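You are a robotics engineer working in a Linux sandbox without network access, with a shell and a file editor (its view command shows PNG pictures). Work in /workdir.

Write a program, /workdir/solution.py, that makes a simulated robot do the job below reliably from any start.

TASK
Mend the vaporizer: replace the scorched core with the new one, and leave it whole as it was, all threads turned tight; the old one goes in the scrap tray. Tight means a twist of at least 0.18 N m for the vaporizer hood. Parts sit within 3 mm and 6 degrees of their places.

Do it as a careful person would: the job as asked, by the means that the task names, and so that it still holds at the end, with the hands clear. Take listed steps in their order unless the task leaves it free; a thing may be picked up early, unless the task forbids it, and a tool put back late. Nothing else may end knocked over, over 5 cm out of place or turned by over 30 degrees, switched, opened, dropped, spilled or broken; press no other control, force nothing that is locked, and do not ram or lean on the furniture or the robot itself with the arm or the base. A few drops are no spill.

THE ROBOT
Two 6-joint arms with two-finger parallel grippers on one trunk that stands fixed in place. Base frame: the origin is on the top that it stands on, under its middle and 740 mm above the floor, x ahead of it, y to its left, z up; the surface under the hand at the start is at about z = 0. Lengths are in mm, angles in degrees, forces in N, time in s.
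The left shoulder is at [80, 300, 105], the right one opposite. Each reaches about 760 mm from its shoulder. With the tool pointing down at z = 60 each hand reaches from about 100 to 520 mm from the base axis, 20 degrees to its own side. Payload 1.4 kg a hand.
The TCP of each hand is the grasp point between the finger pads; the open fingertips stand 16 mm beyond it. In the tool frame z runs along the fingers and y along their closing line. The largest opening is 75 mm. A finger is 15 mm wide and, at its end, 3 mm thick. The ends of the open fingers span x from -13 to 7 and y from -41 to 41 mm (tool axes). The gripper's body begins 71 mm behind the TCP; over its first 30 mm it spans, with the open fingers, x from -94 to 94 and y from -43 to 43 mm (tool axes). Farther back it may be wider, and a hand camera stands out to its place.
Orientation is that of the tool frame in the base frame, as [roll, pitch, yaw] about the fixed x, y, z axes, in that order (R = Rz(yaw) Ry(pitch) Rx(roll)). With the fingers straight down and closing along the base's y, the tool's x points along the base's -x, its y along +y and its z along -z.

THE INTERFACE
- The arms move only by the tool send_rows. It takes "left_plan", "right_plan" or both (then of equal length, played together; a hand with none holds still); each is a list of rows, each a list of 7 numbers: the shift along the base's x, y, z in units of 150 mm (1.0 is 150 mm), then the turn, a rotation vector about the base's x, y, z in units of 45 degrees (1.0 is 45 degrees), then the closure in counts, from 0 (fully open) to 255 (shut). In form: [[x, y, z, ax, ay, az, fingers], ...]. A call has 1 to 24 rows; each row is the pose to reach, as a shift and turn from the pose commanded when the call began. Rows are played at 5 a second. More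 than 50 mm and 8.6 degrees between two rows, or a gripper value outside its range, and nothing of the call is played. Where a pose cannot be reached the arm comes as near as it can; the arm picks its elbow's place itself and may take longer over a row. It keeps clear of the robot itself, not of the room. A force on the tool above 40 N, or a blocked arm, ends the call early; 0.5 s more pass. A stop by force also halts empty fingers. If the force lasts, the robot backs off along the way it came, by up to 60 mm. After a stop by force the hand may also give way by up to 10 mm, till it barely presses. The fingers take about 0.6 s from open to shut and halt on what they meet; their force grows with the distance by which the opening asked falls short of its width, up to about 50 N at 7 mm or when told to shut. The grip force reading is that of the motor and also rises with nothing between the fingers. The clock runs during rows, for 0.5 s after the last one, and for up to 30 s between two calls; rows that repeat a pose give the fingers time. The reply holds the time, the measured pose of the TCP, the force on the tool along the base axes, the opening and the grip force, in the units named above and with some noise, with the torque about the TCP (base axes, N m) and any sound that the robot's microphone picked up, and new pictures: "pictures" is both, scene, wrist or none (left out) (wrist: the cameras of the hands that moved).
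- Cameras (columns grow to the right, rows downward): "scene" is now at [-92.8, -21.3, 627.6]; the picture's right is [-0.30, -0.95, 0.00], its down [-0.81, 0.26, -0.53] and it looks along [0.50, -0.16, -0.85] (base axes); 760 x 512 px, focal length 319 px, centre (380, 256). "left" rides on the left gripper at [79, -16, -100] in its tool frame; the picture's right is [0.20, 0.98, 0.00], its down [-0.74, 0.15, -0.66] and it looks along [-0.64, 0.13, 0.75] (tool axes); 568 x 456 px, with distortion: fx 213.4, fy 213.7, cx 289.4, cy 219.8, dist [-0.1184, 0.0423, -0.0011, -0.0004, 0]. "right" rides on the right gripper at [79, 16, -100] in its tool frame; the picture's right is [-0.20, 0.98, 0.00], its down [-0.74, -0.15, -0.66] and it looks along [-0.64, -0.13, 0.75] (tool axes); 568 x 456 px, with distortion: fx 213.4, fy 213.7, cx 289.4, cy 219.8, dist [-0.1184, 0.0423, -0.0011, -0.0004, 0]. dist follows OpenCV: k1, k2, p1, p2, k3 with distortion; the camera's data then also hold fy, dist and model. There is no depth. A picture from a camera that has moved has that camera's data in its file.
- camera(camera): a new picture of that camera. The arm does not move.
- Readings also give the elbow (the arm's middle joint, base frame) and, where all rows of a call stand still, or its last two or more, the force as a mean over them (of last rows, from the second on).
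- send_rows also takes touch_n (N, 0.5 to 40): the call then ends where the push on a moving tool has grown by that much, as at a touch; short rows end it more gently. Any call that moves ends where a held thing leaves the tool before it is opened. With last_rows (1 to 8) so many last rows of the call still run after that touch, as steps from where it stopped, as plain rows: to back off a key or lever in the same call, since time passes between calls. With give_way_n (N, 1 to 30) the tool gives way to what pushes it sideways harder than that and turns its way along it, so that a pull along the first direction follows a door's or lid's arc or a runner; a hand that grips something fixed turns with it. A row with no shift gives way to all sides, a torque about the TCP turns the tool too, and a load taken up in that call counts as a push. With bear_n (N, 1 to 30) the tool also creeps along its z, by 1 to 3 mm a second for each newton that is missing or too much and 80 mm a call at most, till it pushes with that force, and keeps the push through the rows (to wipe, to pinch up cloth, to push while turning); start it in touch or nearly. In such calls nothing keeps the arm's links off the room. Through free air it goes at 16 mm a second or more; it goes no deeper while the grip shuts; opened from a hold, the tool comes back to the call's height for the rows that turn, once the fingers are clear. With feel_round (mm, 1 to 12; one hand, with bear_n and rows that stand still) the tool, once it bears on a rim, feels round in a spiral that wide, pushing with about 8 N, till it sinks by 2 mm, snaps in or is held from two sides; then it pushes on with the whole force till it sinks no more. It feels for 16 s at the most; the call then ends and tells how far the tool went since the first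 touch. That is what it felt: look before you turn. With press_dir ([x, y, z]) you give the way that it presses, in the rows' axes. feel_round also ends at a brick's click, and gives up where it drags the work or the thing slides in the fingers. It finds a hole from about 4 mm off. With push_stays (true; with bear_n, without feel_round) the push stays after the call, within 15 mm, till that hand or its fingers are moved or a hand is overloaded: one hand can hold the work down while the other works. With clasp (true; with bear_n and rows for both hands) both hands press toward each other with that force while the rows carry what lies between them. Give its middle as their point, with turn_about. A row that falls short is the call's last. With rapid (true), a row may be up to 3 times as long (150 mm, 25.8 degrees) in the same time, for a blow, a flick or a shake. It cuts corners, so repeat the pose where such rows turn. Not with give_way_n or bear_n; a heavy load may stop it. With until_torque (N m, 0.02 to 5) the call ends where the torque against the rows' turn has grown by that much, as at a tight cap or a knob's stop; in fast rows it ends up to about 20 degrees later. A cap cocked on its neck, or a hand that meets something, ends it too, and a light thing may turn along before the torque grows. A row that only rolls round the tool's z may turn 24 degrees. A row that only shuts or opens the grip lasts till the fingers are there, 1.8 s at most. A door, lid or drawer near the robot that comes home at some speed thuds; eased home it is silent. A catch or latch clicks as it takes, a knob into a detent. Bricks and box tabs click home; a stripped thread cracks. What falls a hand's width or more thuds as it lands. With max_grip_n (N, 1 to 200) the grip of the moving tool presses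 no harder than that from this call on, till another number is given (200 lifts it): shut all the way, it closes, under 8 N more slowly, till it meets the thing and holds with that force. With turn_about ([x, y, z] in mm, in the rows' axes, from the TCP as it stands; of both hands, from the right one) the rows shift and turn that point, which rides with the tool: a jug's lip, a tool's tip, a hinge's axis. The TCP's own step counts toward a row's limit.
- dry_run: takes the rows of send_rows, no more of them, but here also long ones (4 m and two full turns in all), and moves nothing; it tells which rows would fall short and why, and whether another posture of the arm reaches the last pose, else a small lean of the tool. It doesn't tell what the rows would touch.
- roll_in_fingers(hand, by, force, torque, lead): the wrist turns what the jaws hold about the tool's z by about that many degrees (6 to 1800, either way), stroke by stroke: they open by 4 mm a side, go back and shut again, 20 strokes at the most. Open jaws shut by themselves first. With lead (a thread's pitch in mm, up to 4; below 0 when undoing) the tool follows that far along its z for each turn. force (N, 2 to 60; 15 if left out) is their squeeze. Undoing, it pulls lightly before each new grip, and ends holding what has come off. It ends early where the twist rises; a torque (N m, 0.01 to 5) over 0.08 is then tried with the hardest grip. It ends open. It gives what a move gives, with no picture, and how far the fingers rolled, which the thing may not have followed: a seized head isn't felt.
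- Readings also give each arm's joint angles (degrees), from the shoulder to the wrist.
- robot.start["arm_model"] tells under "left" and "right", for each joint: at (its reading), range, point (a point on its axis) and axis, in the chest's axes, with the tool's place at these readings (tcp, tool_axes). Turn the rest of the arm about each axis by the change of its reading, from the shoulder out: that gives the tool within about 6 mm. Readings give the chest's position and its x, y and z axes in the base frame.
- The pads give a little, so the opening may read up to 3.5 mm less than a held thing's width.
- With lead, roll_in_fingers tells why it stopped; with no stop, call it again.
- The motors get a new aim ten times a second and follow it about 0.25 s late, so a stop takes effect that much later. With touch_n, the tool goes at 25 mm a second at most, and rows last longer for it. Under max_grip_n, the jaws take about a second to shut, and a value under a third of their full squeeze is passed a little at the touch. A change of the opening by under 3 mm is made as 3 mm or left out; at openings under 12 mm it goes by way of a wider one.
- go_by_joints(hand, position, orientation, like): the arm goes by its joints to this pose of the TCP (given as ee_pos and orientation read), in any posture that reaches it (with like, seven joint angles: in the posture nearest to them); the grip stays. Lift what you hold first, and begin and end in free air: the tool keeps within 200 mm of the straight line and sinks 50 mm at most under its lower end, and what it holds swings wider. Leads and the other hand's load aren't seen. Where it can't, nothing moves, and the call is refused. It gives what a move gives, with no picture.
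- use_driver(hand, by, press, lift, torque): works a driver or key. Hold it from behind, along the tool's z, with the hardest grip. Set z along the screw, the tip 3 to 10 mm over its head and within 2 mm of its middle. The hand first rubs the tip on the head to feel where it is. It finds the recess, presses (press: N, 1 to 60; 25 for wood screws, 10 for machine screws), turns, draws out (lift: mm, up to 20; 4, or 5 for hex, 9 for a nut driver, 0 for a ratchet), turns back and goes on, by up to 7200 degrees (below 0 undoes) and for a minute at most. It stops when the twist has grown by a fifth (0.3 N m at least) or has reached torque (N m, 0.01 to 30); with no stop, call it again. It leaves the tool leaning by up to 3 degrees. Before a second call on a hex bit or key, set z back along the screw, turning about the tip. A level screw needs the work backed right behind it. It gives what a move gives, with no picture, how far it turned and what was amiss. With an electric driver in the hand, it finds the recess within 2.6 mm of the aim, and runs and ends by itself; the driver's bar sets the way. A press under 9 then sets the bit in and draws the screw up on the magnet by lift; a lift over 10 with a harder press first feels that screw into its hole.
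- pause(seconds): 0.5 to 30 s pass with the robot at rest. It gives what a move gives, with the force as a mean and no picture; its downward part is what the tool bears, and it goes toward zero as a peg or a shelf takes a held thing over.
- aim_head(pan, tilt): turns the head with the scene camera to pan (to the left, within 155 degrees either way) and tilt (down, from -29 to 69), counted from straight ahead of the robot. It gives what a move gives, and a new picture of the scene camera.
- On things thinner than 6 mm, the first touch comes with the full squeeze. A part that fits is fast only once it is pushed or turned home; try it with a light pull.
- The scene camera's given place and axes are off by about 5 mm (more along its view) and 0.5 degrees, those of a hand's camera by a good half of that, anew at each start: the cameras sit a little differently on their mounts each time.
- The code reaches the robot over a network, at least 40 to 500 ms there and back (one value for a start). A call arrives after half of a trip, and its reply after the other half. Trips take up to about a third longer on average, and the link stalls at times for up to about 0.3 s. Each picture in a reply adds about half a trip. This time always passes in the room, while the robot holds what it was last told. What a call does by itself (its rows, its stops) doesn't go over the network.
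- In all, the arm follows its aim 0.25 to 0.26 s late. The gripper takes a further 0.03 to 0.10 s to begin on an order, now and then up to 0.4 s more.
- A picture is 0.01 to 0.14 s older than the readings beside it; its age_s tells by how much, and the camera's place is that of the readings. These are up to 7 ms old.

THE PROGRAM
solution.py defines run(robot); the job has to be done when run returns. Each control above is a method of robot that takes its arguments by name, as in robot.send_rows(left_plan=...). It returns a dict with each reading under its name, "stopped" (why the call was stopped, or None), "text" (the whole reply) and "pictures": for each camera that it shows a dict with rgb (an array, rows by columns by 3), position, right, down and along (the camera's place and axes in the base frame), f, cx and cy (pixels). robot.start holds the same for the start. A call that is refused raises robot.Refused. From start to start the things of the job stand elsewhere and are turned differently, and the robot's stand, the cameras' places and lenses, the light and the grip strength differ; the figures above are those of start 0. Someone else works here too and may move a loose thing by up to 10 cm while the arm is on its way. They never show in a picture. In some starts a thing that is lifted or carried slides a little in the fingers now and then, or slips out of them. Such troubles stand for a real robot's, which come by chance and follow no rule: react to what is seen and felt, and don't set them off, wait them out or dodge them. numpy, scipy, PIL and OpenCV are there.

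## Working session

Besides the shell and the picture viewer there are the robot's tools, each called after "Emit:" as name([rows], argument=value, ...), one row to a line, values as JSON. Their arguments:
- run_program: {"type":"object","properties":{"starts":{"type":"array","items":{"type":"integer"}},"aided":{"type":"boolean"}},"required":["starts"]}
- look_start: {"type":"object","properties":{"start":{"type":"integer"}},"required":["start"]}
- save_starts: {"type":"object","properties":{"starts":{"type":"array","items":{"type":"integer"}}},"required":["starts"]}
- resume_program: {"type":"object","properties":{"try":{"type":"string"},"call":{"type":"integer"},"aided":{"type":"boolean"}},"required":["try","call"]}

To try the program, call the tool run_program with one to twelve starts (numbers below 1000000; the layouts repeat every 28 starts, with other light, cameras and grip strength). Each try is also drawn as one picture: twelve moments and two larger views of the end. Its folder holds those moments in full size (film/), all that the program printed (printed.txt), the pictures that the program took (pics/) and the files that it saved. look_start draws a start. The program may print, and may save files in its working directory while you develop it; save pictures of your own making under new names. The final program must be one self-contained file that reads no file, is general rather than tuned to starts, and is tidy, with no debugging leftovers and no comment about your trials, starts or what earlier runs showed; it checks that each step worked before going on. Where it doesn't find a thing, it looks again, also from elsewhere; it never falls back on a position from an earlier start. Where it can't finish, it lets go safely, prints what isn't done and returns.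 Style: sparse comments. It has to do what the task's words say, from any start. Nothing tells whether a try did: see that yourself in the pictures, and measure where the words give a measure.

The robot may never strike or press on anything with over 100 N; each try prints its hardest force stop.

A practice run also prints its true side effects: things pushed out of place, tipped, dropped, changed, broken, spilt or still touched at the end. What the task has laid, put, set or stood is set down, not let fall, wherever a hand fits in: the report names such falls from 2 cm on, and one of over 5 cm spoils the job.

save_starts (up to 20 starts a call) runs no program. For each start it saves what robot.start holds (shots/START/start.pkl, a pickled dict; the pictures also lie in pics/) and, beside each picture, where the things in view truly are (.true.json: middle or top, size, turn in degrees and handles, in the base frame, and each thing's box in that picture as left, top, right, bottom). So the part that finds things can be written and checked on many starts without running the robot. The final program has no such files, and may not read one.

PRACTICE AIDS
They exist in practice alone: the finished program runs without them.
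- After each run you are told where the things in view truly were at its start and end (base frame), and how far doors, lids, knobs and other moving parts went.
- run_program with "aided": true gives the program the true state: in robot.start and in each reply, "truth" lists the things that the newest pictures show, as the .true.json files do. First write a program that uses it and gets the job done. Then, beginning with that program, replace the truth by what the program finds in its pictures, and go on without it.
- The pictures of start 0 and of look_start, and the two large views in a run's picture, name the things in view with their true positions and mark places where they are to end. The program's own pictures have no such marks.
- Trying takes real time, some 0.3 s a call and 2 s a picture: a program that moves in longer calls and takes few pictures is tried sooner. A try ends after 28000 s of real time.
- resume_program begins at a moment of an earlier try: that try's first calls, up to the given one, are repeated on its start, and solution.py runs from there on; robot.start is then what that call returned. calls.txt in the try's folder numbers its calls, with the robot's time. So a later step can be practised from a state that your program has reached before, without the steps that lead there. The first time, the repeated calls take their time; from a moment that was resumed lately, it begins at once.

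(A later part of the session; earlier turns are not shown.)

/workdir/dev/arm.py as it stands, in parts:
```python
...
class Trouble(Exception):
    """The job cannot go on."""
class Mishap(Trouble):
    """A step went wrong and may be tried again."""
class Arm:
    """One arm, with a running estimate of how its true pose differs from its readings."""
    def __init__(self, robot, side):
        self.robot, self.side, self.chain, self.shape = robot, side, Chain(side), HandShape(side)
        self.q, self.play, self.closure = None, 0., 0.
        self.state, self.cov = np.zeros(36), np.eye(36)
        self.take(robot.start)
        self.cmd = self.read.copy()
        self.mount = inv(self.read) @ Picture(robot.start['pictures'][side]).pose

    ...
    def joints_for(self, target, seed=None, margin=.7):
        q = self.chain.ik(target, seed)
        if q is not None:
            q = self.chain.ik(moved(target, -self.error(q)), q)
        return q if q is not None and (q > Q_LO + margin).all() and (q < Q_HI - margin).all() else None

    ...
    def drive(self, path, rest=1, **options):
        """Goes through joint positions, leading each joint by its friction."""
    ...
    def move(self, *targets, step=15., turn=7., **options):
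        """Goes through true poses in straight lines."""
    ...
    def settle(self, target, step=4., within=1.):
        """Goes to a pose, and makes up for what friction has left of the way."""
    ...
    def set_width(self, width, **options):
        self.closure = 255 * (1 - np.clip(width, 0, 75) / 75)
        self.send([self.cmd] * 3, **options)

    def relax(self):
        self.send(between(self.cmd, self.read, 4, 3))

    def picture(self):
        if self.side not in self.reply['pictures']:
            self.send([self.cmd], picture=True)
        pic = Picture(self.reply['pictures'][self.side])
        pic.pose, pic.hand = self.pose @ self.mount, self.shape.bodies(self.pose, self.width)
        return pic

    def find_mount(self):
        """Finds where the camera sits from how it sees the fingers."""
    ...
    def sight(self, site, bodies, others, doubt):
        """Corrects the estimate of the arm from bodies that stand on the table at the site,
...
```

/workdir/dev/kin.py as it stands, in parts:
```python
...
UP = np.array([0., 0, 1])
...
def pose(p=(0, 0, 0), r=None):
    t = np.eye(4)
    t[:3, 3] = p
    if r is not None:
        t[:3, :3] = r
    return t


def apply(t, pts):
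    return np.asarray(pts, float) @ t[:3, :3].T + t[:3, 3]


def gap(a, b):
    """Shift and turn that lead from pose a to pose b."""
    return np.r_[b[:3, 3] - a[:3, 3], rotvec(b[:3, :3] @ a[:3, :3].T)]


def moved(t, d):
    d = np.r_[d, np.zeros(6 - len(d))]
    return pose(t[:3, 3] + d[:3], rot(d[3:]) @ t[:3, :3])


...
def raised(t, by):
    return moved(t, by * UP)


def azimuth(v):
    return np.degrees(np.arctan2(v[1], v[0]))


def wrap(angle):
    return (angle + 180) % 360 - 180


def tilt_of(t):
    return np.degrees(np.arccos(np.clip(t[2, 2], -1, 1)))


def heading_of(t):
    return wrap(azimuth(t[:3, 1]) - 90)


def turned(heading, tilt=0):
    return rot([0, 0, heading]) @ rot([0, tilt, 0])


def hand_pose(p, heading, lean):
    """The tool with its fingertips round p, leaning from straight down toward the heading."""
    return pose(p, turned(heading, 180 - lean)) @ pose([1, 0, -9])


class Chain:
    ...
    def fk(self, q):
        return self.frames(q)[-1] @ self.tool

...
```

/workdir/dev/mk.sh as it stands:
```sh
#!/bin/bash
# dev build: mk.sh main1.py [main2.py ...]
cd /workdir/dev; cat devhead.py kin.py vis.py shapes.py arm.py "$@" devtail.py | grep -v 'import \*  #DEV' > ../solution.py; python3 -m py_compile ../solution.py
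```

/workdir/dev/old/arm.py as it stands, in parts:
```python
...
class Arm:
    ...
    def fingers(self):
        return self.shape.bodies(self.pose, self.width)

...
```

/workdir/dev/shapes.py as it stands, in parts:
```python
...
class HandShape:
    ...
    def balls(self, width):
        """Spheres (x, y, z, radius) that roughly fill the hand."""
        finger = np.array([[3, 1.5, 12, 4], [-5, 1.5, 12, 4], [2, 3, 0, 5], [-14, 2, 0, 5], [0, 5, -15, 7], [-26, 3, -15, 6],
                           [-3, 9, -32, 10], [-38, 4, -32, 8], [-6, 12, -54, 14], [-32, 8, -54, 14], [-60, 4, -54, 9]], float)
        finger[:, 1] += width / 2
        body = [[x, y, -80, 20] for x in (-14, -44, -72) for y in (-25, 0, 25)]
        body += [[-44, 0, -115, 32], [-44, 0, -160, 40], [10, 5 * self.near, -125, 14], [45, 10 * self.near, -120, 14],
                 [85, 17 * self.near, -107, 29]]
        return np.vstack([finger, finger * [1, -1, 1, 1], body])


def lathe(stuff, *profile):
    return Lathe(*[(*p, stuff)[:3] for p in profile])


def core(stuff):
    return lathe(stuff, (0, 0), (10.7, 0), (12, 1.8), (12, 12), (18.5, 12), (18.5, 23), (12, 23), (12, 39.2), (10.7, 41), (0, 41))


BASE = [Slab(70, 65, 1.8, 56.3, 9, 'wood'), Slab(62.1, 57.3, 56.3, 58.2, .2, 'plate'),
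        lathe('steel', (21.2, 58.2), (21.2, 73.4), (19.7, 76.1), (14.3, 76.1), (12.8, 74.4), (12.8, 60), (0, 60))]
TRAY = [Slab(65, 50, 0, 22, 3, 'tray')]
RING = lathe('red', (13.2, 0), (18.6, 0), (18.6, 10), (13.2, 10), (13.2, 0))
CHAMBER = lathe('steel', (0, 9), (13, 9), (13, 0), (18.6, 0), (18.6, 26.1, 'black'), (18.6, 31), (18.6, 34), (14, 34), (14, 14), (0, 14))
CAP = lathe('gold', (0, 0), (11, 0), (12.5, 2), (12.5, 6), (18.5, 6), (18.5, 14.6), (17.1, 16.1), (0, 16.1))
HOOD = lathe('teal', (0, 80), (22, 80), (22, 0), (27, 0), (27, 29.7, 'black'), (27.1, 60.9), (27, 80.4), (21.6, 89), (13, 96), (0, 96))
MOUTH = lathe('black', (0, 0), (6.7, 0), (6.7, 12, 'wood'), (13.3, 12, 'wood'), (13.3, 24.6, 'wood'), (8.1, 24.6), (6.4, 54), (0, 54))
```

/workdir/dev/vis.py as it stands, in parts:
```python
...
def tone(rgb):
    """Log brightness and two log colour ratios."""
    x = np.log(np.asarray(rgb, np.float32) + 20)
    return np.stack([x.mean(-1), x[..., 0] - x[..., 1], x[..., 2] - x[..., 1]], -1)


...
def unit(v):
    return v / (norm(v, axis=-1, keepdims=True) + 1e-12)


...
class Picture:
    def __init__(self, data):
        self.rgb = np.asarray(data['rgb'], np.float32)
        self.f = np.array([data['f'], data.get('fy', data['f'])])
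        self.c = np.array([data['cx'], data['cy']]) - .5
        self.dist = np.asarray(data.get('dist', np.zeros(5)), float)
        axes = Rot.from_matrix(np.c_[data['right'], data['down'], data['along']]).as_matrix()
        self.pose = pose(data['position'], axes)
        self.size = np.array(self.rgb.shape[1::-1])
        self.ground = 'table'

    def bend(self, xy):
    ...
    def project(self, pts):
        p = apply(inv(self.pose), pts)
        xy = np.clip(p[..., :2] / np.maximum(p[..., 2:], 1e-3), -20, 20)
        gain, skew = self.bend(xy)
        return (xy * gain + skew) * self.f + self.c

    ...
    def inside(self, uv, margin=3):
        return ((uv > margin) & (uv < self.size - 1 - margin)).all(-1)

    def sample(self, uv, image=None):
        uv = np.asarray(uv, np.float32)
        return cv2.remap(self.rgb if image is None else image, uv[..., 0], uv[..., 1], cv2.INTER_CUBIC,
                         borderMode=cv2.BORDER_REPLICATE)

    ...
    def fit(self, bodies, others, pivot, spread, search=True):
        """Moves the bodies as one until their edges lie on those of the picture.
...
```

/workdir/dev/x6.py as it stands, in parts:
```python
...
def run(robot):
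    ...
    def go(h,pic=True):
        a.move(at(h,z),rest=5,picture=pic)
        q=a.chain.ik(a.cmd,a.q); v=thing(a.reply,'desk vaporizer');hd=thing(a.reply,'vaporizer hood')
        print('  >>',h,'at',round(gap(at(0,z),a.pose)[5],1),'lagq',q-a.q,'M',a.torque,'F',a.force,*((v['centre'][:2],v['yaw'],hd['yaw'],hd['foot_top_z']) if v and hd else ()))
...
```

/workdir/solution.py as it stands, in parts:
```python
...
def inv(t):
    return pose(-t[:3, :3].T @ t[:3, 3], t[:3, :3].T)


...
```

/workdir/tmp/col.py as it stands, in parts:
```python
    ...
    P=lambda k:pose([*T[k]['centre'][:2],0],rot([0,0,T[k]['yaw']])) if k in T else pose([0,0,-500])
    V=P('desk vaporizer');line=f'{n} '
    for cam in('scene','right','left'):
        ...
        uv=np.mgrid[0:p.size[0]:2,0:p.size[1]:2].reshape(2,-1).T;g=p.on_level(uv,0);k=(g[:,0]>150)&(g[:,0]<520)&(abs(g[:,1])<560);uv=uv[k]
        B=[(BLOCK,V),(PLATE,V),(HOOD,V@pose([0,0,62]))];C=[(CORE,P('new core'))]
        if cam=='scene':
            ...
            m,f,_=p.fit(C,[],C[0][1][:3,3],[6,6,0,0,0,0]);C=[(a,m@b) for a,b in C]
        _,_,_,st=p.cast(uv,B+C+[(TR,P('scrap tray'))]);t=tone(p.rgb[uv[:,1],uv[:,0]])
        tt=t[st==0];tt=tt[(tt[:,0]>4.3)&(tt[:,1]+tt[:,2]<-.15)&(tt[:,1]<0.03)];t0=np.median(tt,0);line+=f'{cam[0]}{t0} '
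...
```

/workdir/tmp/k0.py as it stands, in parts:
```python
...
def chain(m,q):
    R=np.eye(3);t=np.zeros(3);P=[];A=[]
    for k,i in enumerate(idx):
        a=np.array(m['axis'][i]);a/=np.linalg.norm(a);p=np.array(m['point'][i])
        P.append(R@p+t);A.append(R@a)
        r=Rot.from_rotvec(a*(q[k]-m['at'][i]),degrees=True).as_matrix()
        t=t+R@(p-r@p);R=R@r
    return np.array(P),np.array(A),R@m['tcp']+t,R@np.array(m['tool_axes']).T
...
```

View /workdir/tmp/a.png

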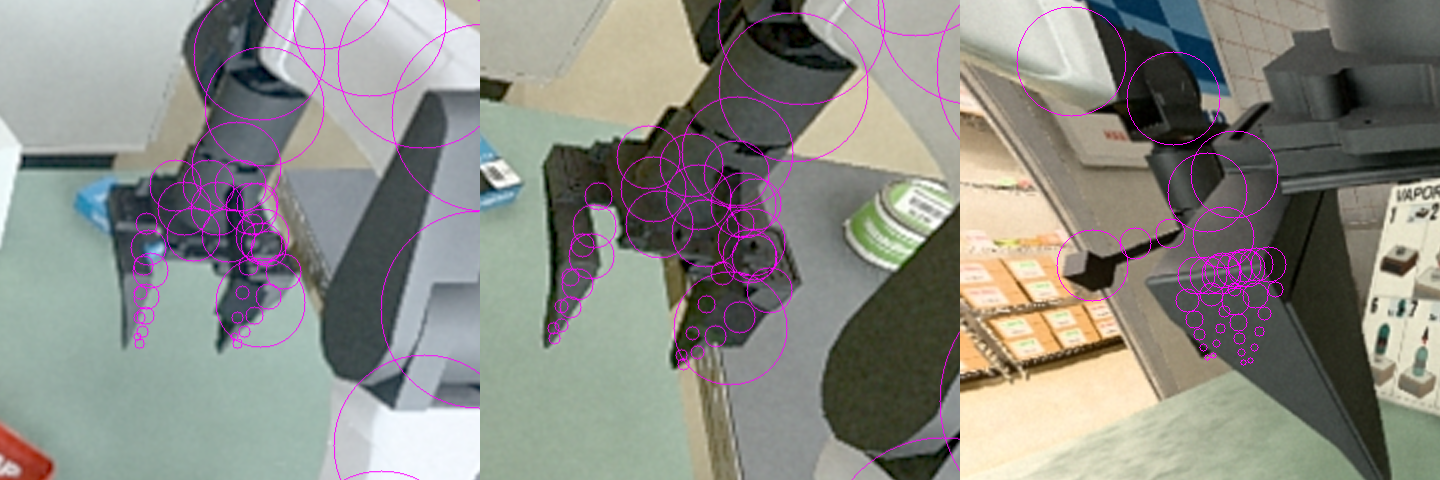

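```bash
cd /workdir/dev && python3 - <<'E'
s=open('shapes.py').read()
s=s.replace("[-32, 8, -54, 14], [-60, 4, -54, 9]], float)","[-32, 8, -54, 14], [-60, 4, -54, 9],\n                           [-20, 10, -75, 16], [-55, 8, -75, 15]], float)")
open('shapes.py','w').write(s)
s=open('vis.py').read()
s=s.replace("        self.ground = 'table'\n","        self.ground, self.hand = 'table', []\n")
open('vis.py','w').write(s)
E
cat > bench.py <<'E'
from arm import *  #DEV
from scipy import ndimage
from scipy.spatial.distance import cdist

CELL, CORNER = 8., np.array([-100., -850])
CELLS = np.dstack([*np.meshgrid(np.arange(-100, 800, CELL), np.arange(-850, 850, CELL), indexing='ij')])
HEAD_POST = lathe('hand', (0, 0), (45, 0), (45, 400), (0, 400)), pose([25, 0, 0])


class Thing:
    def __init__(self, name, shapes, radius, height):
        self.name, self.shapes, self.radius, self.height = name, shapes, radius, height
        self.pose, self.carrier, self.doubt = None, None, 0.

    def bodies(self, at=None):
        return [(shape, self.pose if at is None else at) for shape in self.shapes]

    @property
    def centre(self):
        return apply(self.pose, UP * self.height / 2)


class Part(Thing):
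    """seat, entry: the height of its foot when in place, and when just clear of what it sits on.
    grip, width, squeeze, lean: how the hand holds it."""

    def __init__(self, name, shape, seat, entry, grip, width, squeeze, lean):
        super().__init__(name, [shape], shape.radius, shape.height)
        self.seat, self.entry, self.grip, self.width, self.squeeze, self.lean = seat, entry, grip, width, squeeze, lean

    def span(self, at):
        """Its lowest and highest point."""
        r, z = self.shapes[0].rz.T
        along, across = at[2, 3] + z * at[2, 2], r * norm(at[:2, 2])
        return (along - across).min(), (along + across).max()

    def resting(self, spot, heading=0., tilt=0.):
        at = pose(spot, turned(heading, tilt)) @ pose(-UP * self.height / 2)
        return raised(at, spot[2] - self.span(at)[0])

    def balls(self, at):
        ring = [[self.radius * np.cos(a), self.radius * np.sin(a), z]
                for a in np.arange(8) * np.pi / 4 for z in (0, self.height / 2, self.height)]
        return np.c_[apply(at, ring), np.zeros(len(ring))]


def table_mask(pic):
    """The pixels that show the bare green table."""
    t = tone(cv2.GaussianBlur(pic.rgb, (0, 0), 1.2))
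    light, green, warm = t[..., 0], -(t[..., 1] + t[..., 2]) / 2, (t[..., 1] - t[..., 2]) / 2
    likely = (light > 4.1) & (green > .07) & (green < .26) & (np.abs(warm) < .2)
    if likely.sum() < 500:
        return likely
    return likely & (np.abs(warm - np.median(warm[likely])) < .08)


class Bench:
    """What is known about the table and the things on it."""

    def __init__(self):
        self.base, self.tray = Thing('vaporizer', BASE, 90, 76), Thing('scrap tray', TRAY, 78, 22)
        self.old = Part('scorched core', core('scorch'), 64, 76, 34, 24, 25, 12)
        self.new = Part('new core', core('ceramic'), 64, 76, 34, 24, 25, 12)
        self.ring = Part('seal ring', RING, 87, 105, 10, 37, 0, 10)
        self.chamber = Part('herb chamber', CHAMBER, 97, 105, 17, 37, 25, 15)
        self.cap = Part('screen cap', CAP, 125, 131, 17, 37, 20, 15)
        self.hood = Part('vaporizer hood', HOOD, 71, 141, 69, 54, 35, 20)
        self.mouth = Part('mouthpiece', MOUTH, 146, 158, 37, 15, 25, 20)
        self.parts = [self.old, self.new, self.ring, self.chamber, self.cap, self.hood, self.mouth]
        self.things = [self.base, self.tray, *self.parts]
        self.bare = np.zeros(CELLS.shape[:2], bool)
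        self.room = np.zeros(self.bare.shape)

    def group(self, thing):
        """The thing and all that it carries."""
        return [thing] + [t for rider in self.parts if rider.carrier is thing for t in self.group(rider)]

    def others(self, *things):
        return [t for t in self.things if t.pose is not None and t not in things]

    def bodies(self, things):
        return [body for t in things for body in t.bodies()]

    def shift(self, thing, to):
        motion = to @ inv(thing.pose)
        for t in self.group(thing):
            t.pose = motion @ t.pose

    def map_table(self, pic):
        """Notes where the table is seen bare; room is the distance to what is not accounted for."""
        uv = pic.project(np.dstack([CELLS, np.zeros(self.bare.shape)]))
        self.bare |= pic.inside(uv) & (pic.sample(uv, table_mask(pic).astype(np.float32)) > .9)
        known = self.bare.copy()
        for t in self.others():
            if t.pose[2, 3] < 10:
                known |= norm(CELLS - t.centre[:2], axis=2) < t.radius + 10
        known = ndimage.median_filter(known, 3)
        self.room = CELL * (ndimage.distance_transform_edt(known) - ndimage.distance_transform_edt(~known))

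    def room_at(self, pts):
        return ndimage.map_coordinates(self.room, ((pts[:, :2] - CORNER) / CELL).T, order=1, mode='nearest')

    def distance(self, pts, skip):
        """How far points are from the things; unknown ground counts as a heap that is better avoided."""
        heap = np.maximum((pts[:, 2] + 2 * self.room_at(pts)) / 2.2, pts[:, 2] - 270)
        heap[pts[:, 0] < 130] = 200
        solid = [shape.distance(apply(inv(t), pts)) for shape, t in self.bodies(self.others(*skip)) + [HEAD_POST]]
        return np.min(solid, 0), heap

    def refine(self, thing, pic, spread, pivot=None, squash=np.eye(4)):
        """Fits a thing to the picture near where it is thought to be; tells whether it is there."""
        others = pic.hand + self.bodies(self.others(*self.group(thing)))
        bodies = thing.bodies(thing.pose @ squash) + self.bodies(self.group(thing)[1:])
        motion, found, _ = pic.fit(bodies, others, thing.centre if pivot is None else pivot, spread)
        seen(thing, motion @ thing.pose, found, pic, bodies, others, motion)  #DEV
        if found < .45:
            return False
        self.shift(thing, motion @ thing.pose)
        return True

    def place_of(self, part):
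        low, at = part.span(part.pose)[0], inv(self.base.pose) @ part.pose
        sunk = at[2, 3] - part.seat
        if norm(at[:2, 3]) < 3.2 and tilt_of(at) < 4 and (-11 if part is self.hood else -2.2) < sunk < 2.2:
            return 'seat'
        if self.tray.pose is not None and (np.abs(apply(inv(self.tray.pose), part.centre)) < [60, 45, 34]).all():
            return 'tray'
        return 'table' if low < 8 else 'astray'
E
cat > job.py <<'E'
from bench import *  #DEV

OPEN_BY = 20.


class Handler:
    """Finds, picks up and puts down the parts."""

    def __init__(self, robot):
        self.robot, self.bench = robot, Bench()
        self.arms = [Arm(robot, 'right'), Arm(robot, 'left')]
        self.arm, self.held, self.in_hand = self.arms[0], None, None

    @property
    def idle(self):
        return self.arms[self.arm is self.arms[0]]

    def clearance(self, path, width=None, skip=None):
        """At each joint position: the arm's distance from known things, and a cost for coming near anything."""
        bench, load = self.bench, []
        if skip is None and self.held:
            skip = self.held
            load = [t.balls(self.in_hand @ inv(skip.pose) @ t.pose) for t in bench.group(skip)]
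        balls = np.vstack([self.arm.balls(q, width or self.arm.width, load) for q in path])
        other = self.idle.balls(self.idle.q, self.idle.width)
        solid, heap = bench.distance(balls[:, :3], bench.group(skip) if skip else ())
        solid = np.minimum(solid, (cdist(balls[:, :3], other[:, :3]) - other[:, 3]).min(1) - 15) - balls[:, 3]
        solid = np.minimum(solid, 4 * (balls[:, 2] - balls[:, 3]) + 3 + 100 * (balls[:, 3] > 44))
        solid, heap = (d.reshape(len(path), -1).min(1) for d in (solid, heap - balls[:, 3]))
        return solid, 10 * np.exp(-solid / 7) + np.logaddexp(0, (5 - heap) / 7)

    def above(self, tool, z):
        """Joints that lift the tool to that height, leaning as much as it takes."""
        for lean in range(0, 45, 5):
            lifted = raised(tool, max(0, z - tool[2, 3]))
            axis = turned(self.arm.chain.bearing(tool[:3, 3]))[:, 1]
            q = self.arm.joints_for(moved(lifted, [0, 0, 0, *(-lean * axis)]), margin=2)
            if q is not None:
                return q

    def travel(self, goal, **options):
        """Goes to a pose over or round whatever stands in the way."""
        arm, end = self.arm, self.above(goal, 0)
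        if end is None:
            raise Mishap(f'the {arm.side} arm cannot reach {goal[:3, 3].round()}')

        def rated(*stops):
            path = [arm.q]
            for q in (*stops, end):
                way = gap(arm.chain.fk(path[-1]), arm.chain.fk(q))
                steps = int(max(norm(way[:3]) / 13, norm(way[3:]) / 3.5, np.abs(q - path[-1]).max() / 4)) // 2 * 2 + 2
                path += list(np.linspace(path[-1], q, steps + 1)[1:])
            solid, cost = self.clearance(path[1:])
            return cost.sum() + .03 * len(path), solid.min(), path[2::2]

        low = max(arm.pose[2, 3], goal[2, 3])
        ways = [()] + [(self.above(arm.pose, z), self.above(goal, z)) for z in np.arange(low, max(290, low + 1), 30)]
        best = min((rated(*way) for way in ways if all(q is not None for q in way)), key=lambda r: r[0])
        if best[1] < 4:
            for d in np.random.default_rng(0).normal([0, 0, 30, 0, 0, 0], [25, 25, 25, 8, 8, 15], (120, 6)):
                aside = moved(arm.pose, d)
                way = arm.joints_for(aside, arm.q, 2), self.above(aside, 260), self.above(goal, 260)
                if all(q is not None for q in way):
                    best = min(best, rated(*way), key=lambda r: r[0])
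        print('   travel', round(best[0], 1), 'clear', round(best[1], 1), 'rows', len(best[2]))  #DEV
        arm.drive(best[2], **options)

    def holds(self, part, at, pitch, lift, free):
        """The best way for the hand to be on a part that lies so, leaning from its axis by pitch:
        cost and the part's pose turned toward the hand. free: the part may lie in any direction."""
        arm, centre, tilt = self.arm, apply(at, UP * part.height / 2), tilt_of(at)
        bearing = arm.chain.bearing(centre)
        if free or not 8 < tilt < 172:
            tilts = [tilt, -tilt] if 8 < tilt < 172 else [180 * round(tilt / 180)]
            ways = [(turn, t) for turn in (0, 20, -20, 40, -40, 60, -60, 80, -80, 100, -100) for t in tilts]
        else:
            ways = [(wrap(azimuth(s * at[:3, 2]) - bearing), s * tilt) for s in (1, -1)]
        best = np.inf, None
        for turn, tilt in ways:
            if abs(turn) / 60 > best[0] or not -55 < wrap(pitch - tilt) < 85:
                continue
            frame = pose(centre, turned(bearing + turn, tilt)) @ pose(-UP * part.height / 2)
            tool = frame @ hand_pose(UP * part.grip, 0, pitch)
            low = arm.joints_for(tool, margin=3)
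            high = None if low is None else arm.joints_for(raised(tool, lift), low, 2.5)
            if high is not None:
                solid, cost = self.clearance([low, high], min(75, part.width + OPEN_BY), part)
                if solid.min() > 2.5 and cost.sum() + abs(turn) / 60 < best[0]:
                    best = cost.sum() + abs(turn) / 60, frame
        return best

    def lift_for(self, part, at):
        on_stack = norm(apply(inv(self.bench.base.pose), at[:3, 3])[:2]) < 20
        return max(part.entry - at[2, 3], 0) + 8 if on_stack else 25

    def plan(self, part, targets):
        """How to take the part so that it can be put at one of the targets: pitch, its pose now and there."""
        best = np.inf, None
        upright = tilt_of(part.pose) < 30
        for more in (0, 5, -6, 10, 16, 24, 33) if upright else np.arange(-180, 180, 5) - part.lean:
            pitch, extra = part.lean + more, abs(more) / 12 * upright
            if extra > best[0] or more < 0 and self.bench.mouth.carrier is part:
                continue
            cost, start = self.holds(part, part.pose, pitch, self.lift_for(part, part.pose), False)
            for rank, target in enumerate(targets):
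                if cost + extra + 30 * rank < best[0]:
                    further, end = self.holds(part, target, pitch, self.lift_for(part, target), True)
                    best = min(best, (cost + extra + 30 * rank + further, (pitch, start, end)), key=lambda b: b[0])
        print('   plan', part.name, round(best[0], 1), best[1] and (best[1][0], heading_of(best[1][1]).round(), heading_of(best[1][2]).round(), best[1][2][:3, 3]))  #DEV
        return best[1]

    def free_spot(self, part, arms):
        """A bare place in easy reach, where the part is not in the way of the hand at another thing."""
        bench, spots = self.bench, CELLS.reshape(-1, 2)
        cost = norm(spots - part.centre[:2], axis=1) / 400 + 30 * np.exp((part.radius - bench.room.ravel()) / 12)
        cost += 1e3 * ~ndimage.binary_erosion(bench.bare).ravel()
        for arm in arms:
            far = norm(spots - arm.chain.foot, axis=1)
            cost += ((far - 300) / 130) ** 4 + 1e3 * (spots[:, 0] < 140)
        for t in bench.others(*bench.group(part)):
            out = unit(t.centre[:2] - self.arm.chain.foot)
            d = (spots - t.centre[:2]) @ np.array([out, [-out[1], out[0]]]).T
            cost += 8 * np.exp(-2 * norm(d / ([95, 40] + np.array(t.radius + part.radius)), axis=1) ** 4) * (t.carrier is None)
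        if cost.min() > 20:
            raise Trouble(f'there is no room to put the {part.name} down')
        return np.r_[spots[cost.argmin()], 0]

    def observe(self, along=()):
        """A picture from the hand. Near the vaporizer it also serves to correct the arm's estimate."""
        arm, bench, base = self.arm, self.bench, self.bench.base
        arm.picture()
        self.carry_along()
        if norm(arm.pose[:2, 3] - base.pose[:2, 3]) < 70:
            site = arm.sight(base.pose, bench.bodies([base, *along]), bench.bodies(bench.others(base, *along)), base.doubt)
            if site is None:
                self.search(base)
                raise Mishap('the vaporizer is not where it was')
            bench.shift(base, site)
            base.doubt = .5
            self.carry_along()
        pic = arm.picture()
        bench.map_table(pic)
        return pic

    def carry_along(self):
        if self.held:
            self.bench.shift(self.held, self.arm.pose @ self.in_hand)

    def check_hold(self):
        """Sees how the part sits in the fingers."""
        arm, part = self.arm, self.held
        pic = self.observe()
        give = 0 if part.squeeze else 1 - arm.width / part.width
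        spread = np.kron(np.eye(2), arm.pose[:3, :3]) * [2.5, .5, 2.5, .7, 4, 0.01]
        if abs(arm.width - part.width) > 5 or not self.bench.refine(
                part, pic, spread, apply(arm.pose, 9 * UP), np.diag([1 + .8 * give, 1 - give, 1, 1])):
            raise Mishap(f'the {part.name} is not in the fingers')
        self.in_hand = inv(arm.pose) @ part.pose

    def look_at(self, thing):
        """Holds the hand over a thing and finds its exact pose, wherever it has got to."""
        arm, bench = self.arm, self.bench
        for _ in range(4):
            if thing.pose is None:
                self.search(thing)
            top = max(t.span(t.pose)[1] if t in bench.parts else t.height for t in bench.group(thing))
            far = norm(thing.centre[:2] - arm.chain.foot)
            view = hand_pose([*thing.centre[:2], max(top + 22, 50)], arm.chain.bearing(thing.centre), 15 + max(0, far - 420) / 8)
            if norm(gap(arm.pose, view)[:3]) > 20:
                self.travel(view, picture=True)
            if self.examine(thing, self.observe()):
                return
            self.search(thing)
        raise Trouble(f'the {thing.name} cannot be made out')

    def examine(self, thing, pic):
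        level = thing.pose[2, 3] < 10 and not 8 < tilt_of(thing.pose) < 172
        tilt = 0 if level else 2.5
        if not self.bench.refine(thing, pic, [thing.doubt, thing.doubt, 1.5, tilt, tilt, 6 * (tilt_of(thing.pose) > 8)]):
            return False
        thing.doubt = 2.5
        return True

    def grip(self, part, squeeze=None):
        arm = self.arm
        if part.squeeze:
            arm.set_width(0, max_grip_n=squeeze or part.squeeze)
        else:
            arm.set_width(part.width - 3, max_grip_n=200)
        if abs(arm.width - part.width + 1) > 3.5:
            raise Mishap(f'the fingers missed the {part.name}')
        self.held, self.in_hand = part, inv(arm.pose) @ part.pose
        self.in_hand[1, 3] = 0

    def release(self, **options):
        self.carry_along()
        part, self.held = self.held, None
        self.arm.cmd, lag = self.arm.cmd, gap(self.arm.cmd, self.arm.read)
        if norm(lag) > 4:
            self.arm.relax()
        self.arm.set_width(part.width + OPEN_BY, **options)

    def reach_for(self, part, pitch, frame):
        arm, tool = self.arm, frame @ hand_pose(UP * part.grip, 0, pitch)
        self.bench.shift(part, frame)
        if abs(arm.width - part.width - OPEN_BY) > 3:
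            arm.set_width(part.width + OPEN_BY)
        over = raised(tool, max(arm.pose[2, 3] - tool[2, 3], 25))
        if norm(gap(arm.pose, over)) > 12:
            self.travel(over)
        arm.move(raised(tool, 10), step=10)
        arm.settle(tool, within=1.3)

    def lift(self, part):
        self.arm.move(raised(self.arm.pose, self.lift_for(part, part.pose) + 2), step=5, picture=True)
        part.carrier = None
        self.check_hold()

    def tool_for(self, target):
        """The tool's pose that brings the held part to the target; the part may turn about its own axis."""
        spin = heading_of(inv(self.in_hand))
        return target @ pose(r=turned(-spin)) @ inv(self.in_hand)

    def height_over(self, target):
        return (self.arm.pose @ self.in_hand)[2, 3] - target[2, 3]

    def set_down(self, part, target):
        arm = self.arm
        arm.move(self.tool_for(raised(target, 8)), step=8)
        for depth in (4, 9, 14, 20):
            arm.move(self.tool_for(raised(target, -depth)), step=2)
            if self.height_over(target) + depth > 3:
                break
        if self.height_over(target) > 9:
            raise Mishap(f'something is in the way under the {part.name}')

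    def insert(self, part, heading):
        """Lowers the held part into its seat, working it round a little where it catches."""
        arm, bench = self.arm, self.bench
        seat = lambda z: pose([*self.axis_under(part), z], turned(heading))
        self.travel(self.tool_for(seat(part.entry + 9)), picture=True)
        for attempt in range(4):
            self.check_hold()
            arm.settle(self.tool_for(seat(part.entry + 3)), step=2, within=.9)
            if part is bench.hood:
                arm.move(self.tool_for(seat(part.entry - 12)), step=4)
                if self.height_over(seat(part.entry)) < -5:
                    arm.settle(self.tool_for(seat(80)), step=6, within=.9)
            if part is not bench.hood or self.height_over(seat(80)) < 4:
                for z in sorted({min(max(part.entry - 8, part.seat - 3), 99 if part is bench.ring else part.seat - 3), part.seat - 3})[::-1]:
                    down = self.tool_for(seat(z))
                    arm.move(down, step=2)
                    for radius in (3, 5):
                        if self.height_over(seat(z)) > 4.5:
                            print('   WIGGLE', radius)  #DEV
                            arm.move(*[moved(down, radius * turned(a)[:, 0]) for a in range(0, 450, 45)], down, step=3)
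                    if self.height_over(seat(z)) > 5:
                        break
                else:
                    return
            print('   RETRY INSERT')  #DEV
            arm.move(self.tool_for(seat(part.entry + 8)), step=5, picture=True)
        raise Mishap(f'the {part.name} does not go into its seat')

    def axis_under(self, part):
        bench = self.bench
        under = {bench.ring: bench.new, bench.chamber: bench.new, bench.cap: bench.chamber}.get(part, bench.base)
        return (.7 * under.centre + .3 * bench.base.centre)[:2]

    def let_go(self, part):
        self.release()
        top = max(t.span(t.pose)[1] for t in self.bench.group(part))
        self.arm.move(raised(self.arm.pose, min(top + 25 - self.arm.pose[2, 3], 50)), step=8)
        if norm(part.centre[:2] - self.bench.base.centre[:2]) < 60:
            part.carrier = self.bench.base

    def targets(self, part, goal):
        bench = self.bench
        if goal == 'table':
            return [part.resting(self.free_spot(part, [self.arm]))]
        if goal == 'tray':
            toward = unit(np.r_[self.arm.chain.foot, 0] - bench.tray.pose[:3, 3])
            return [part.resting(bench.tray.pose[:3, 3] + 4 * UP + d * toward) for d in (0, 18)]
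        return [pose([*bench.base.pose[:2, 3], part.seat])]

    def put(self, part, goal, target):
        if goal == 'seat':
            self.insert(part, heading_of(target))
        else:
            self.travel(self.tool_for(raised(target, 35)), picture=True)
            self.check_hold()
            self.set_down(part, target)

    def bring(self, part, goal):
        """Gets a part into its seat, onto the table or into the tray, and sees that it is there."""
        for _ in range(6):
            TAG[0] = part.name.split()[-1] + '>' + goal  #DEV
            try:
                self.look_at(part)
                if self.bench.place_of(part) == goal:
                    return
                if goal == 'tray':
                    self.search(self.bench.tray)
                plan = self.plan(part, self.targets(part, goal))
                if plan is None:
                    raise Trouble(f'the {part.name} cannot be taken from where it is')
                self.reach_for(part, *plan[:2])
                if part is self.bench.hood and self.bench.place_of(part) == 'seat':
                    self.unscrew(plan[0])
                else:
                    self.grip(part)
                self.lift(part)
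                self.put(part, goal, plan[2])
                if part is self.bench.hood and goal == 'seat':
                    self.screw_on(plan[0])
                self.let_go(part)
            except Mishap as mishap:
                print('MISHAP', mishap)  #DEV
                self.recover()
        raise Trouble(f'the {part.name} could not be brought to the {goal}')

    def recover(self):
        arm, part = self.arm, self.held
        self.held = None
        arm.set_width(60, picture=True)
        arm.drive([self.above(arm.pose, arm.pose[2, 3] + d) for d in (10, 20, 30)], picture=True)
        if part:
            self.search(part)


class Job(Handler):
    def survey(self):
        bench, base = self.bench, self.bench.base
        self.search(base)
        for part, carrier in ((bench.old, base), (bench.ring, base), (bench.chamber, base), (bench.cap, bench.chamber),
                              (bench.hood, base), (bench.mouth, bench.hood)):
            part.pose, part.carrier = raised(base.pose, HOME if part is bench.hood else part.seat), carrier
            part.doubt = 1.5
        for name in ('scene', 'left', 'right'):
            bench.map_table(Picture(self.robot.start['pictures'][name]))
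        self.arm = arm = min(self.arms, key=lambda a: norm(a.chain.foot - base.centre[:2]))
        bearing, mounted = arm.chain.bearing(base.centre), arm.find_mount()
        for turn, back, z in ((0, 35, 240), (35, 30, 225), (-35, 30, 225)):
            self.travel(hand_pose(base.pose[:3, 3] + turned(bearing + turn) @ [-back, 0, z], bearing + turn, 25), picture=True)
            mounted = mounted or arm.find_mount()
            self.observe([bench.hood])
        self.search(bench.new)
        self.search(bench.tray)
        bench.map_table(self.scene(np.r_[arm.chain.foot + [280, 0], 0]))

    def scene(self, spot):
        d = spot - Picture(self.robot.start['pictures']['scene']).pose[:3, 3]
        reply = self.robot.aim_head(pan=float(azimuth(d)), tilt=float(min(68, -azimuth([norm(d[:2]), d[2]]))))
        note_scene(reply)  #DEV
        return Picture(reply['pictures']['scene'])

    def on_hood(self, pitch, turn, rise=0.):
        hood, base = self.bench.hood, self.bench.base
        return hand_pose([*base.pose[:2, 3], hood.pose[2, 3] + hood.grip + rise], self.arm.chain.bearing(base.centre) + turn, pitch)

    def sweep(self, pitch):
        """How far the hand can swing round the hood, each way from where it is."""
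        ends = []
        for step in (-5, 5):
            turn = self.turn_now()
            while abs(turn + step) < 66 or abs(turn + step) < abs(turn):
                path = [self.arm.joints_for(self.on_hood(pitch, turn + step, z - self.bench.hood.pose[2, 3]), margin=4) for z in (60, 86)]
                if any(q is None for q in path) or self.clearance(path, 75, self.bench.base)[1].max() > 1.2:
                    break
                turn += step
            ends.append(turn)
        print('   sweep', ends)  #DEV
        if ends[1] - ends[0] < 25:
            raise Trouble('there is no room to turn the hood')
        return ends

    def turn_now(self):
        return wrap(heading_of(self.arm.pose) - self.arm.chain.bearing(self.bench.base.centre))

    def swing(self, pitch, to, rise=0., press=0., **options):
        start = self.turn_now()
        shares = np.linspace(0, 1, int(abs(to - start) / 13) + 2)[1:]
        return self.arm.move(*[self.on_hood(pitch, start + s * (to - start), s * rise - press) for s in shares], **options)

    def regrip(self, pitch, turn, squeeze=None):
        """Opens, swings back, measures the hood's height and grips it again."""
        hood, base = self.bench.hood, self.bench.base
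        if self.held:
            self.release()
        self.bench.shift(hood, raised(base.pose, hood.pose[2, 3]))
        self.swing(pitch, turn, picture=True)
        if not self.bench.refine(hood, self.observe(), [.5, .5, 1.2, .3, .3, 0]):
            raise Mishap('the hood is not on its thread')
        self.grip(hood, squeeze)

    def unscrew(self, pitch):
        """Turns the hood till a light pull lifts it, and ends holding it."""
        arm, hood, home = self.arm, self.bench.hood, self.turn_now()
        first, last = self.sweep(pitch)
        for _ in range(int(2200 / (last - first))):
            self.regrip(pitch, first, 45 if hood.pose[2, 3] < HOME + 1 else None)
            rise = min(PITCH * (last - first) / 360, max(hood.seat - hood.pose[2, 3], 0))
            self.swing(pitch, last, rise)
            if hood.pose[2, 3] > hood.seat - 1.5:
                arm.move(self.on_hood(pitch, last, 11), step=3)
                if self.height_over(hood.pose) > 5.5:
                    self.swing(pitch, home, press=-11)
                    return self.carry_along()
                arm.move(self.on_hood(pitch, last, rise), step=3)
        raise Trouble('the hood does not come off')

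    def screw_on(self, pitch):
        """Turns the hood down to the end of its thread, and ends holding it."""
        arm, hood = self.arm, self.bench.hood
        last, first = self.sweep(pitch)
        for _ in range(int(2200 / (first - last))):
            stiff = 0
            while self.turn_now() > last + 8 and not stiff:
                sink = min(PITCH * (self.turn_now() - last) / 360, max(hood.pose[2, 3] - HOME, 0))
                if self.swing(pitch, last, -sink, 1.5, turn=4 if hood.pose[2, 3] < HOME + 2.5 else 7, until_torque=.15):
                    break
                turn = self.turn_now()
                while turn > last and (stiff < 2 or arm.twist > .13):
                    turn, stiff = turn - 3, stiff + 1
                    self.swing(pitch, turn, -sink, rest=2)
                    if arm.twist > FIRM:
                        return
                stiff = arm.twist > .13
            self.regrip(pitch, first, 200 if hood.pose[2, 3] < HOME + 3.5 else None)
        raise Trouble('the hood does not tighten')

    def mend(self):
        bench = self.bench
        self.survey()
        for part in (bench.hood, bench.chamber, bench.ring):
            self.bring(part, 'table')
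        self.bring(bench.old, 'tray')
        for part in (bench.new, bench.ring, bench.chamber, bench.hood):
            self.bring(part, 'seat')
        print('DONE')  #DEV


HOME, PITCH, FIRM = 62., 3., .5


def run(robot):
    job = Job(robot)
    JOB.append(job)  #DEV
    job.mend()
E
cat > stub.py <<'E'
def _search(self, th):
    name={'vaporizer':'desk vaporizer'}.get(th.name,th.name)
    t=thing(self.arm.reply,name)
    if t is None:
        self.scene(np.r_[self.arm.chain.foot*.7+[280,0],0]); t=thing(LOG[-1]['r'],name)
    if t is None: t=TRUTH.get(name)
    if t is None: raise Trouble('not seen '+name)
    print('   SEARCH',t)
    if t['tilt']>10: raise Trouble('fallen '+name)
    p=pose([*t['centre'][:2],t['foot_top_z'][0]],turned(t['yaw']))
    if th.pose is None: th.pose=p
    else: self.bench.shift(th,p)
    th.doubt=4.
Handler.search=_search
E
cat > devhead.py <<'E'
import pickle, contextlib, traceback, time, zlib
import numpy as np
np.set_printoptions(precision=2, suppress=True, linewidth=220)
LOG=[];TAG=[''];JOB=[];TRUTH={};FITS=[]
def thing(r,n):
    for t in r.get('truth',[]):
        if t['name']==n: return t
def _truth(r):
    if r.get('pictures'):
        for t in r.get('truth',[]):
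            o=TRUTH.get(t['name'])
            if o and 'centre' in t and t['name'] in('desk vaporizer','scrap tray','leaflet') and np.abs(np.subtract(o['centre'],t['centre'])).max()>4: print('MOVED',t['name'],o['centre'],t['centre'],o['yaw'],t['yaw'])
            TRUTH[t['name']]=t
def note(a):
    r=a.reply;_truth(r);j=JOB[0] if JOB else None
    LOG.append(dict(h=a.side, r=r, cmd=a.cmd, pose=a.pose, mount=a.mount, tag=TAG[0], held=j and j.held and j.held.name, things=j and {t.name:t.pose for t in j.bench.things}))
    extra=[l for l in r['text'].split('\n') if not l.startswith(('left_','right_','time','chest','head','left joints','right joints'))]
    print(len(LOG),TAG[0],a.pose[:3,3].round(1),'lag',gap(a.cmd,a.read)[[0,1,2,5]].round(1),'F',r[a.side+'_ft_force'],'Mz',a.twist,'w',a.width,r[a.side+'_finger_force'],*extra)
def note_scene(r):
    _truth(r);LOG.append(dict(h='scene',r=r,tag=TAG[0]));print(len(LOG),'scene')
def seen(th,at,found,pic,bodies,others,motion,*more):
    t=thing(LOG[-1]['r'],{'vaporizer':'desk vaporizer'}.get(th.name,th.name)) if LOG else None;c=apply(at,UP*th.height/2)
    print('   fit',th.name,round(found,2),*more,c.round(1),'tilt',tilt_of(at).round(1),'moved',(c-th.centre).round(1) if th.pose is not None else '',*(('ERR',(c-t['centre']).round(1),'ttilt',t['tilt']) if t else ()))
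    FITS.append(dict(name=th.name,call=len(LOG),at=at,found=found,truth=t,cam=pic.pose,hand=JOB[0].arm.pose,things={x.name:x.pose for x in JOB[0].bench.things}))
E
cat > devtail.py <<'E'
_run = run
def run(robot):
    _truth(robot.start)
    with open('out.txt','w') as f, contextlib.redirect_stdout(f):
        try: _run(robot)
        except Exception: traceback.print_exc(file=f)
    pickle.dump((robot.start,LOG),open('log.pkl','wb'));pickle.dump(FITS,open('fits.pkl','wb'))
    L=open('out.txt').readlines()
    print('cpu',round(time.process_time()),*[l.strip()[:100]+' |' for l in L if l.startswith(('MISHAP','MOVED'))][:6],L[-1][-160:])
E
sed -i 's/arm.py "\$@"/arm.py bench.py job.py "$@"/' mk.sh; ./mk.sh stub.py
```

```text
(no output)
```

Emit:
run_program(starts=[8,0], aided=true)

```text
start 8: the program ran to its end; ended at 227 s after 85 calls; force stops 0; side effects: none; picture: runs/011_start8/film.png
truly, at the start (base frame, mm): desk vaporizer middle [281.0, -132.0, 38.0], turned -93.0 degrees; new core middle [404.0, -218.0, 20.0], turned -66.0 degrees; mouthpiece middle [281.0, -132.0, 173.0], turned -93.0 degrees; vaporizer hood middle [281.0, -132.0, 110.0], turned -93.0 degrees; scrap tray inside top [457.0, -376.0, 4.0], turned -104.0 degrees; scrap tray middle [457.0, -376.0, 11.0], turned -104.0 degrees; tissue box middle [670.0, -330.0, 63.0], turned -71.0 degrees; leaflet middle [610.0, 51.0, 133.0], turned -97.0 degrees; vape box middle [670.0, -540.0, 11.0], turned -56.0 degrees
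truly, at the end (base frame, mm): desk vaporizer middle [281.0, -132.0, 38.0], turned -93.0 degrees; new core middle [404.0, -218.0, 20.0], turned -66.0 degrees; herb chamber middle [253.0, -453.0, 17.0], turned -170.0 degrees; screen cap middle [253.0, -453.0, 36.0], turned -169.0 degrees; mouthpiece middle [151.0, 11.0, 111.0], turned -35.0 degrees; vaporizer hood middle [151.0, 11.0, 48.0], turned -27.0 degrees; scorched core middle [281.0, -133.0, 85.0], turned -94.0 degrees; scrap tray inside top [457.0, -376.0, 4.0], turned -104.0 degrees; leaflet middle [610.0, 51.0, 133.0], turned -97.0 degrees; scrap tray middle [457.0, -376.0, 11.0], turned -104.0 degrees; tissue box middle [670.0, -330.0, 63.0], turned -71.0 degrees
cpu 7 MISHAP stopped in row 10 (right hand): the held thing left the tool; the commanded pose is now the m | <run_path>.Trouble: the seal ring cannot be made out

start 0: the program ran to its end; ended at 221 s after 75 calls; force stops 0; side effects: none; picture: runs/011_start0/film.png
truly, at the start (base frame, mm): desk vaporizer middle [279.0, -105.0, 38.0], turned -161.0 degrees; new core middle [371.0, -286.0, 20.0], turned 101.0 degrees; mouthpiece middle [279.0, -105.0, 173.0], turned -161.0 degrees; vaporizer hood middle [279.0, -105.0, 110.0], turned -161.0 degrees; scrap tray inside top [445.0, -443.0, 4.0], turned -128.0 degrees; scrap tray middle [445.0, -443.0, 11.0], turned -128.0 degrees; tissue box middle [620.0, -380.0, 63.0], turned -71.0 degrees; leaflet middle [541.0, 87.0, 133.0], turned -86.0 degrees; vape box middle [620.0, -590.0, 11.0], turned -56.0 degrees
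truly, at the end (base frame, mm): desk vaporizer middle [279.0, -105.0, 38.0], turned -161.0 degrees; new core middle [371.0, -286.0, 20.0], turned 101.0 degrees; seal ring middle [275.0, -109.0, 103.0], turned -176.0 degrees; herb chamber middle [438.0, -194.0, 17.0], turned 171.0 degrees; screen cap middle [438.0, -194.0, 36.0], turned 172.0 degrees; mouthpiece middle [149.0, 39.0, 111.0], turned -102.0 degrees; vaporizer hood middle [149.0, 39.0, 48.0], turned -101.0 degrees; scorched core middle [279.0, -106.0, 85.0], turned -163.0 degrees; scrap tray inside top [445.0, -443.0, 4.0], turned -128.0 degrees; leaflet middle [541.0, 87.0, 133.0], turned -86.0 degrees; scrap tray middle [445.0, -443.0, 11.0], turned -128.0 degrees; tissue box middle [620.0, -380.0, 63.0], turned -71.0 degrees
cpu 6 MISHAP stopped in row 6 (right hand): the held thing left the tool; the commanded pose is now the me | <run_path>.Trouble: fallen seal ring
```

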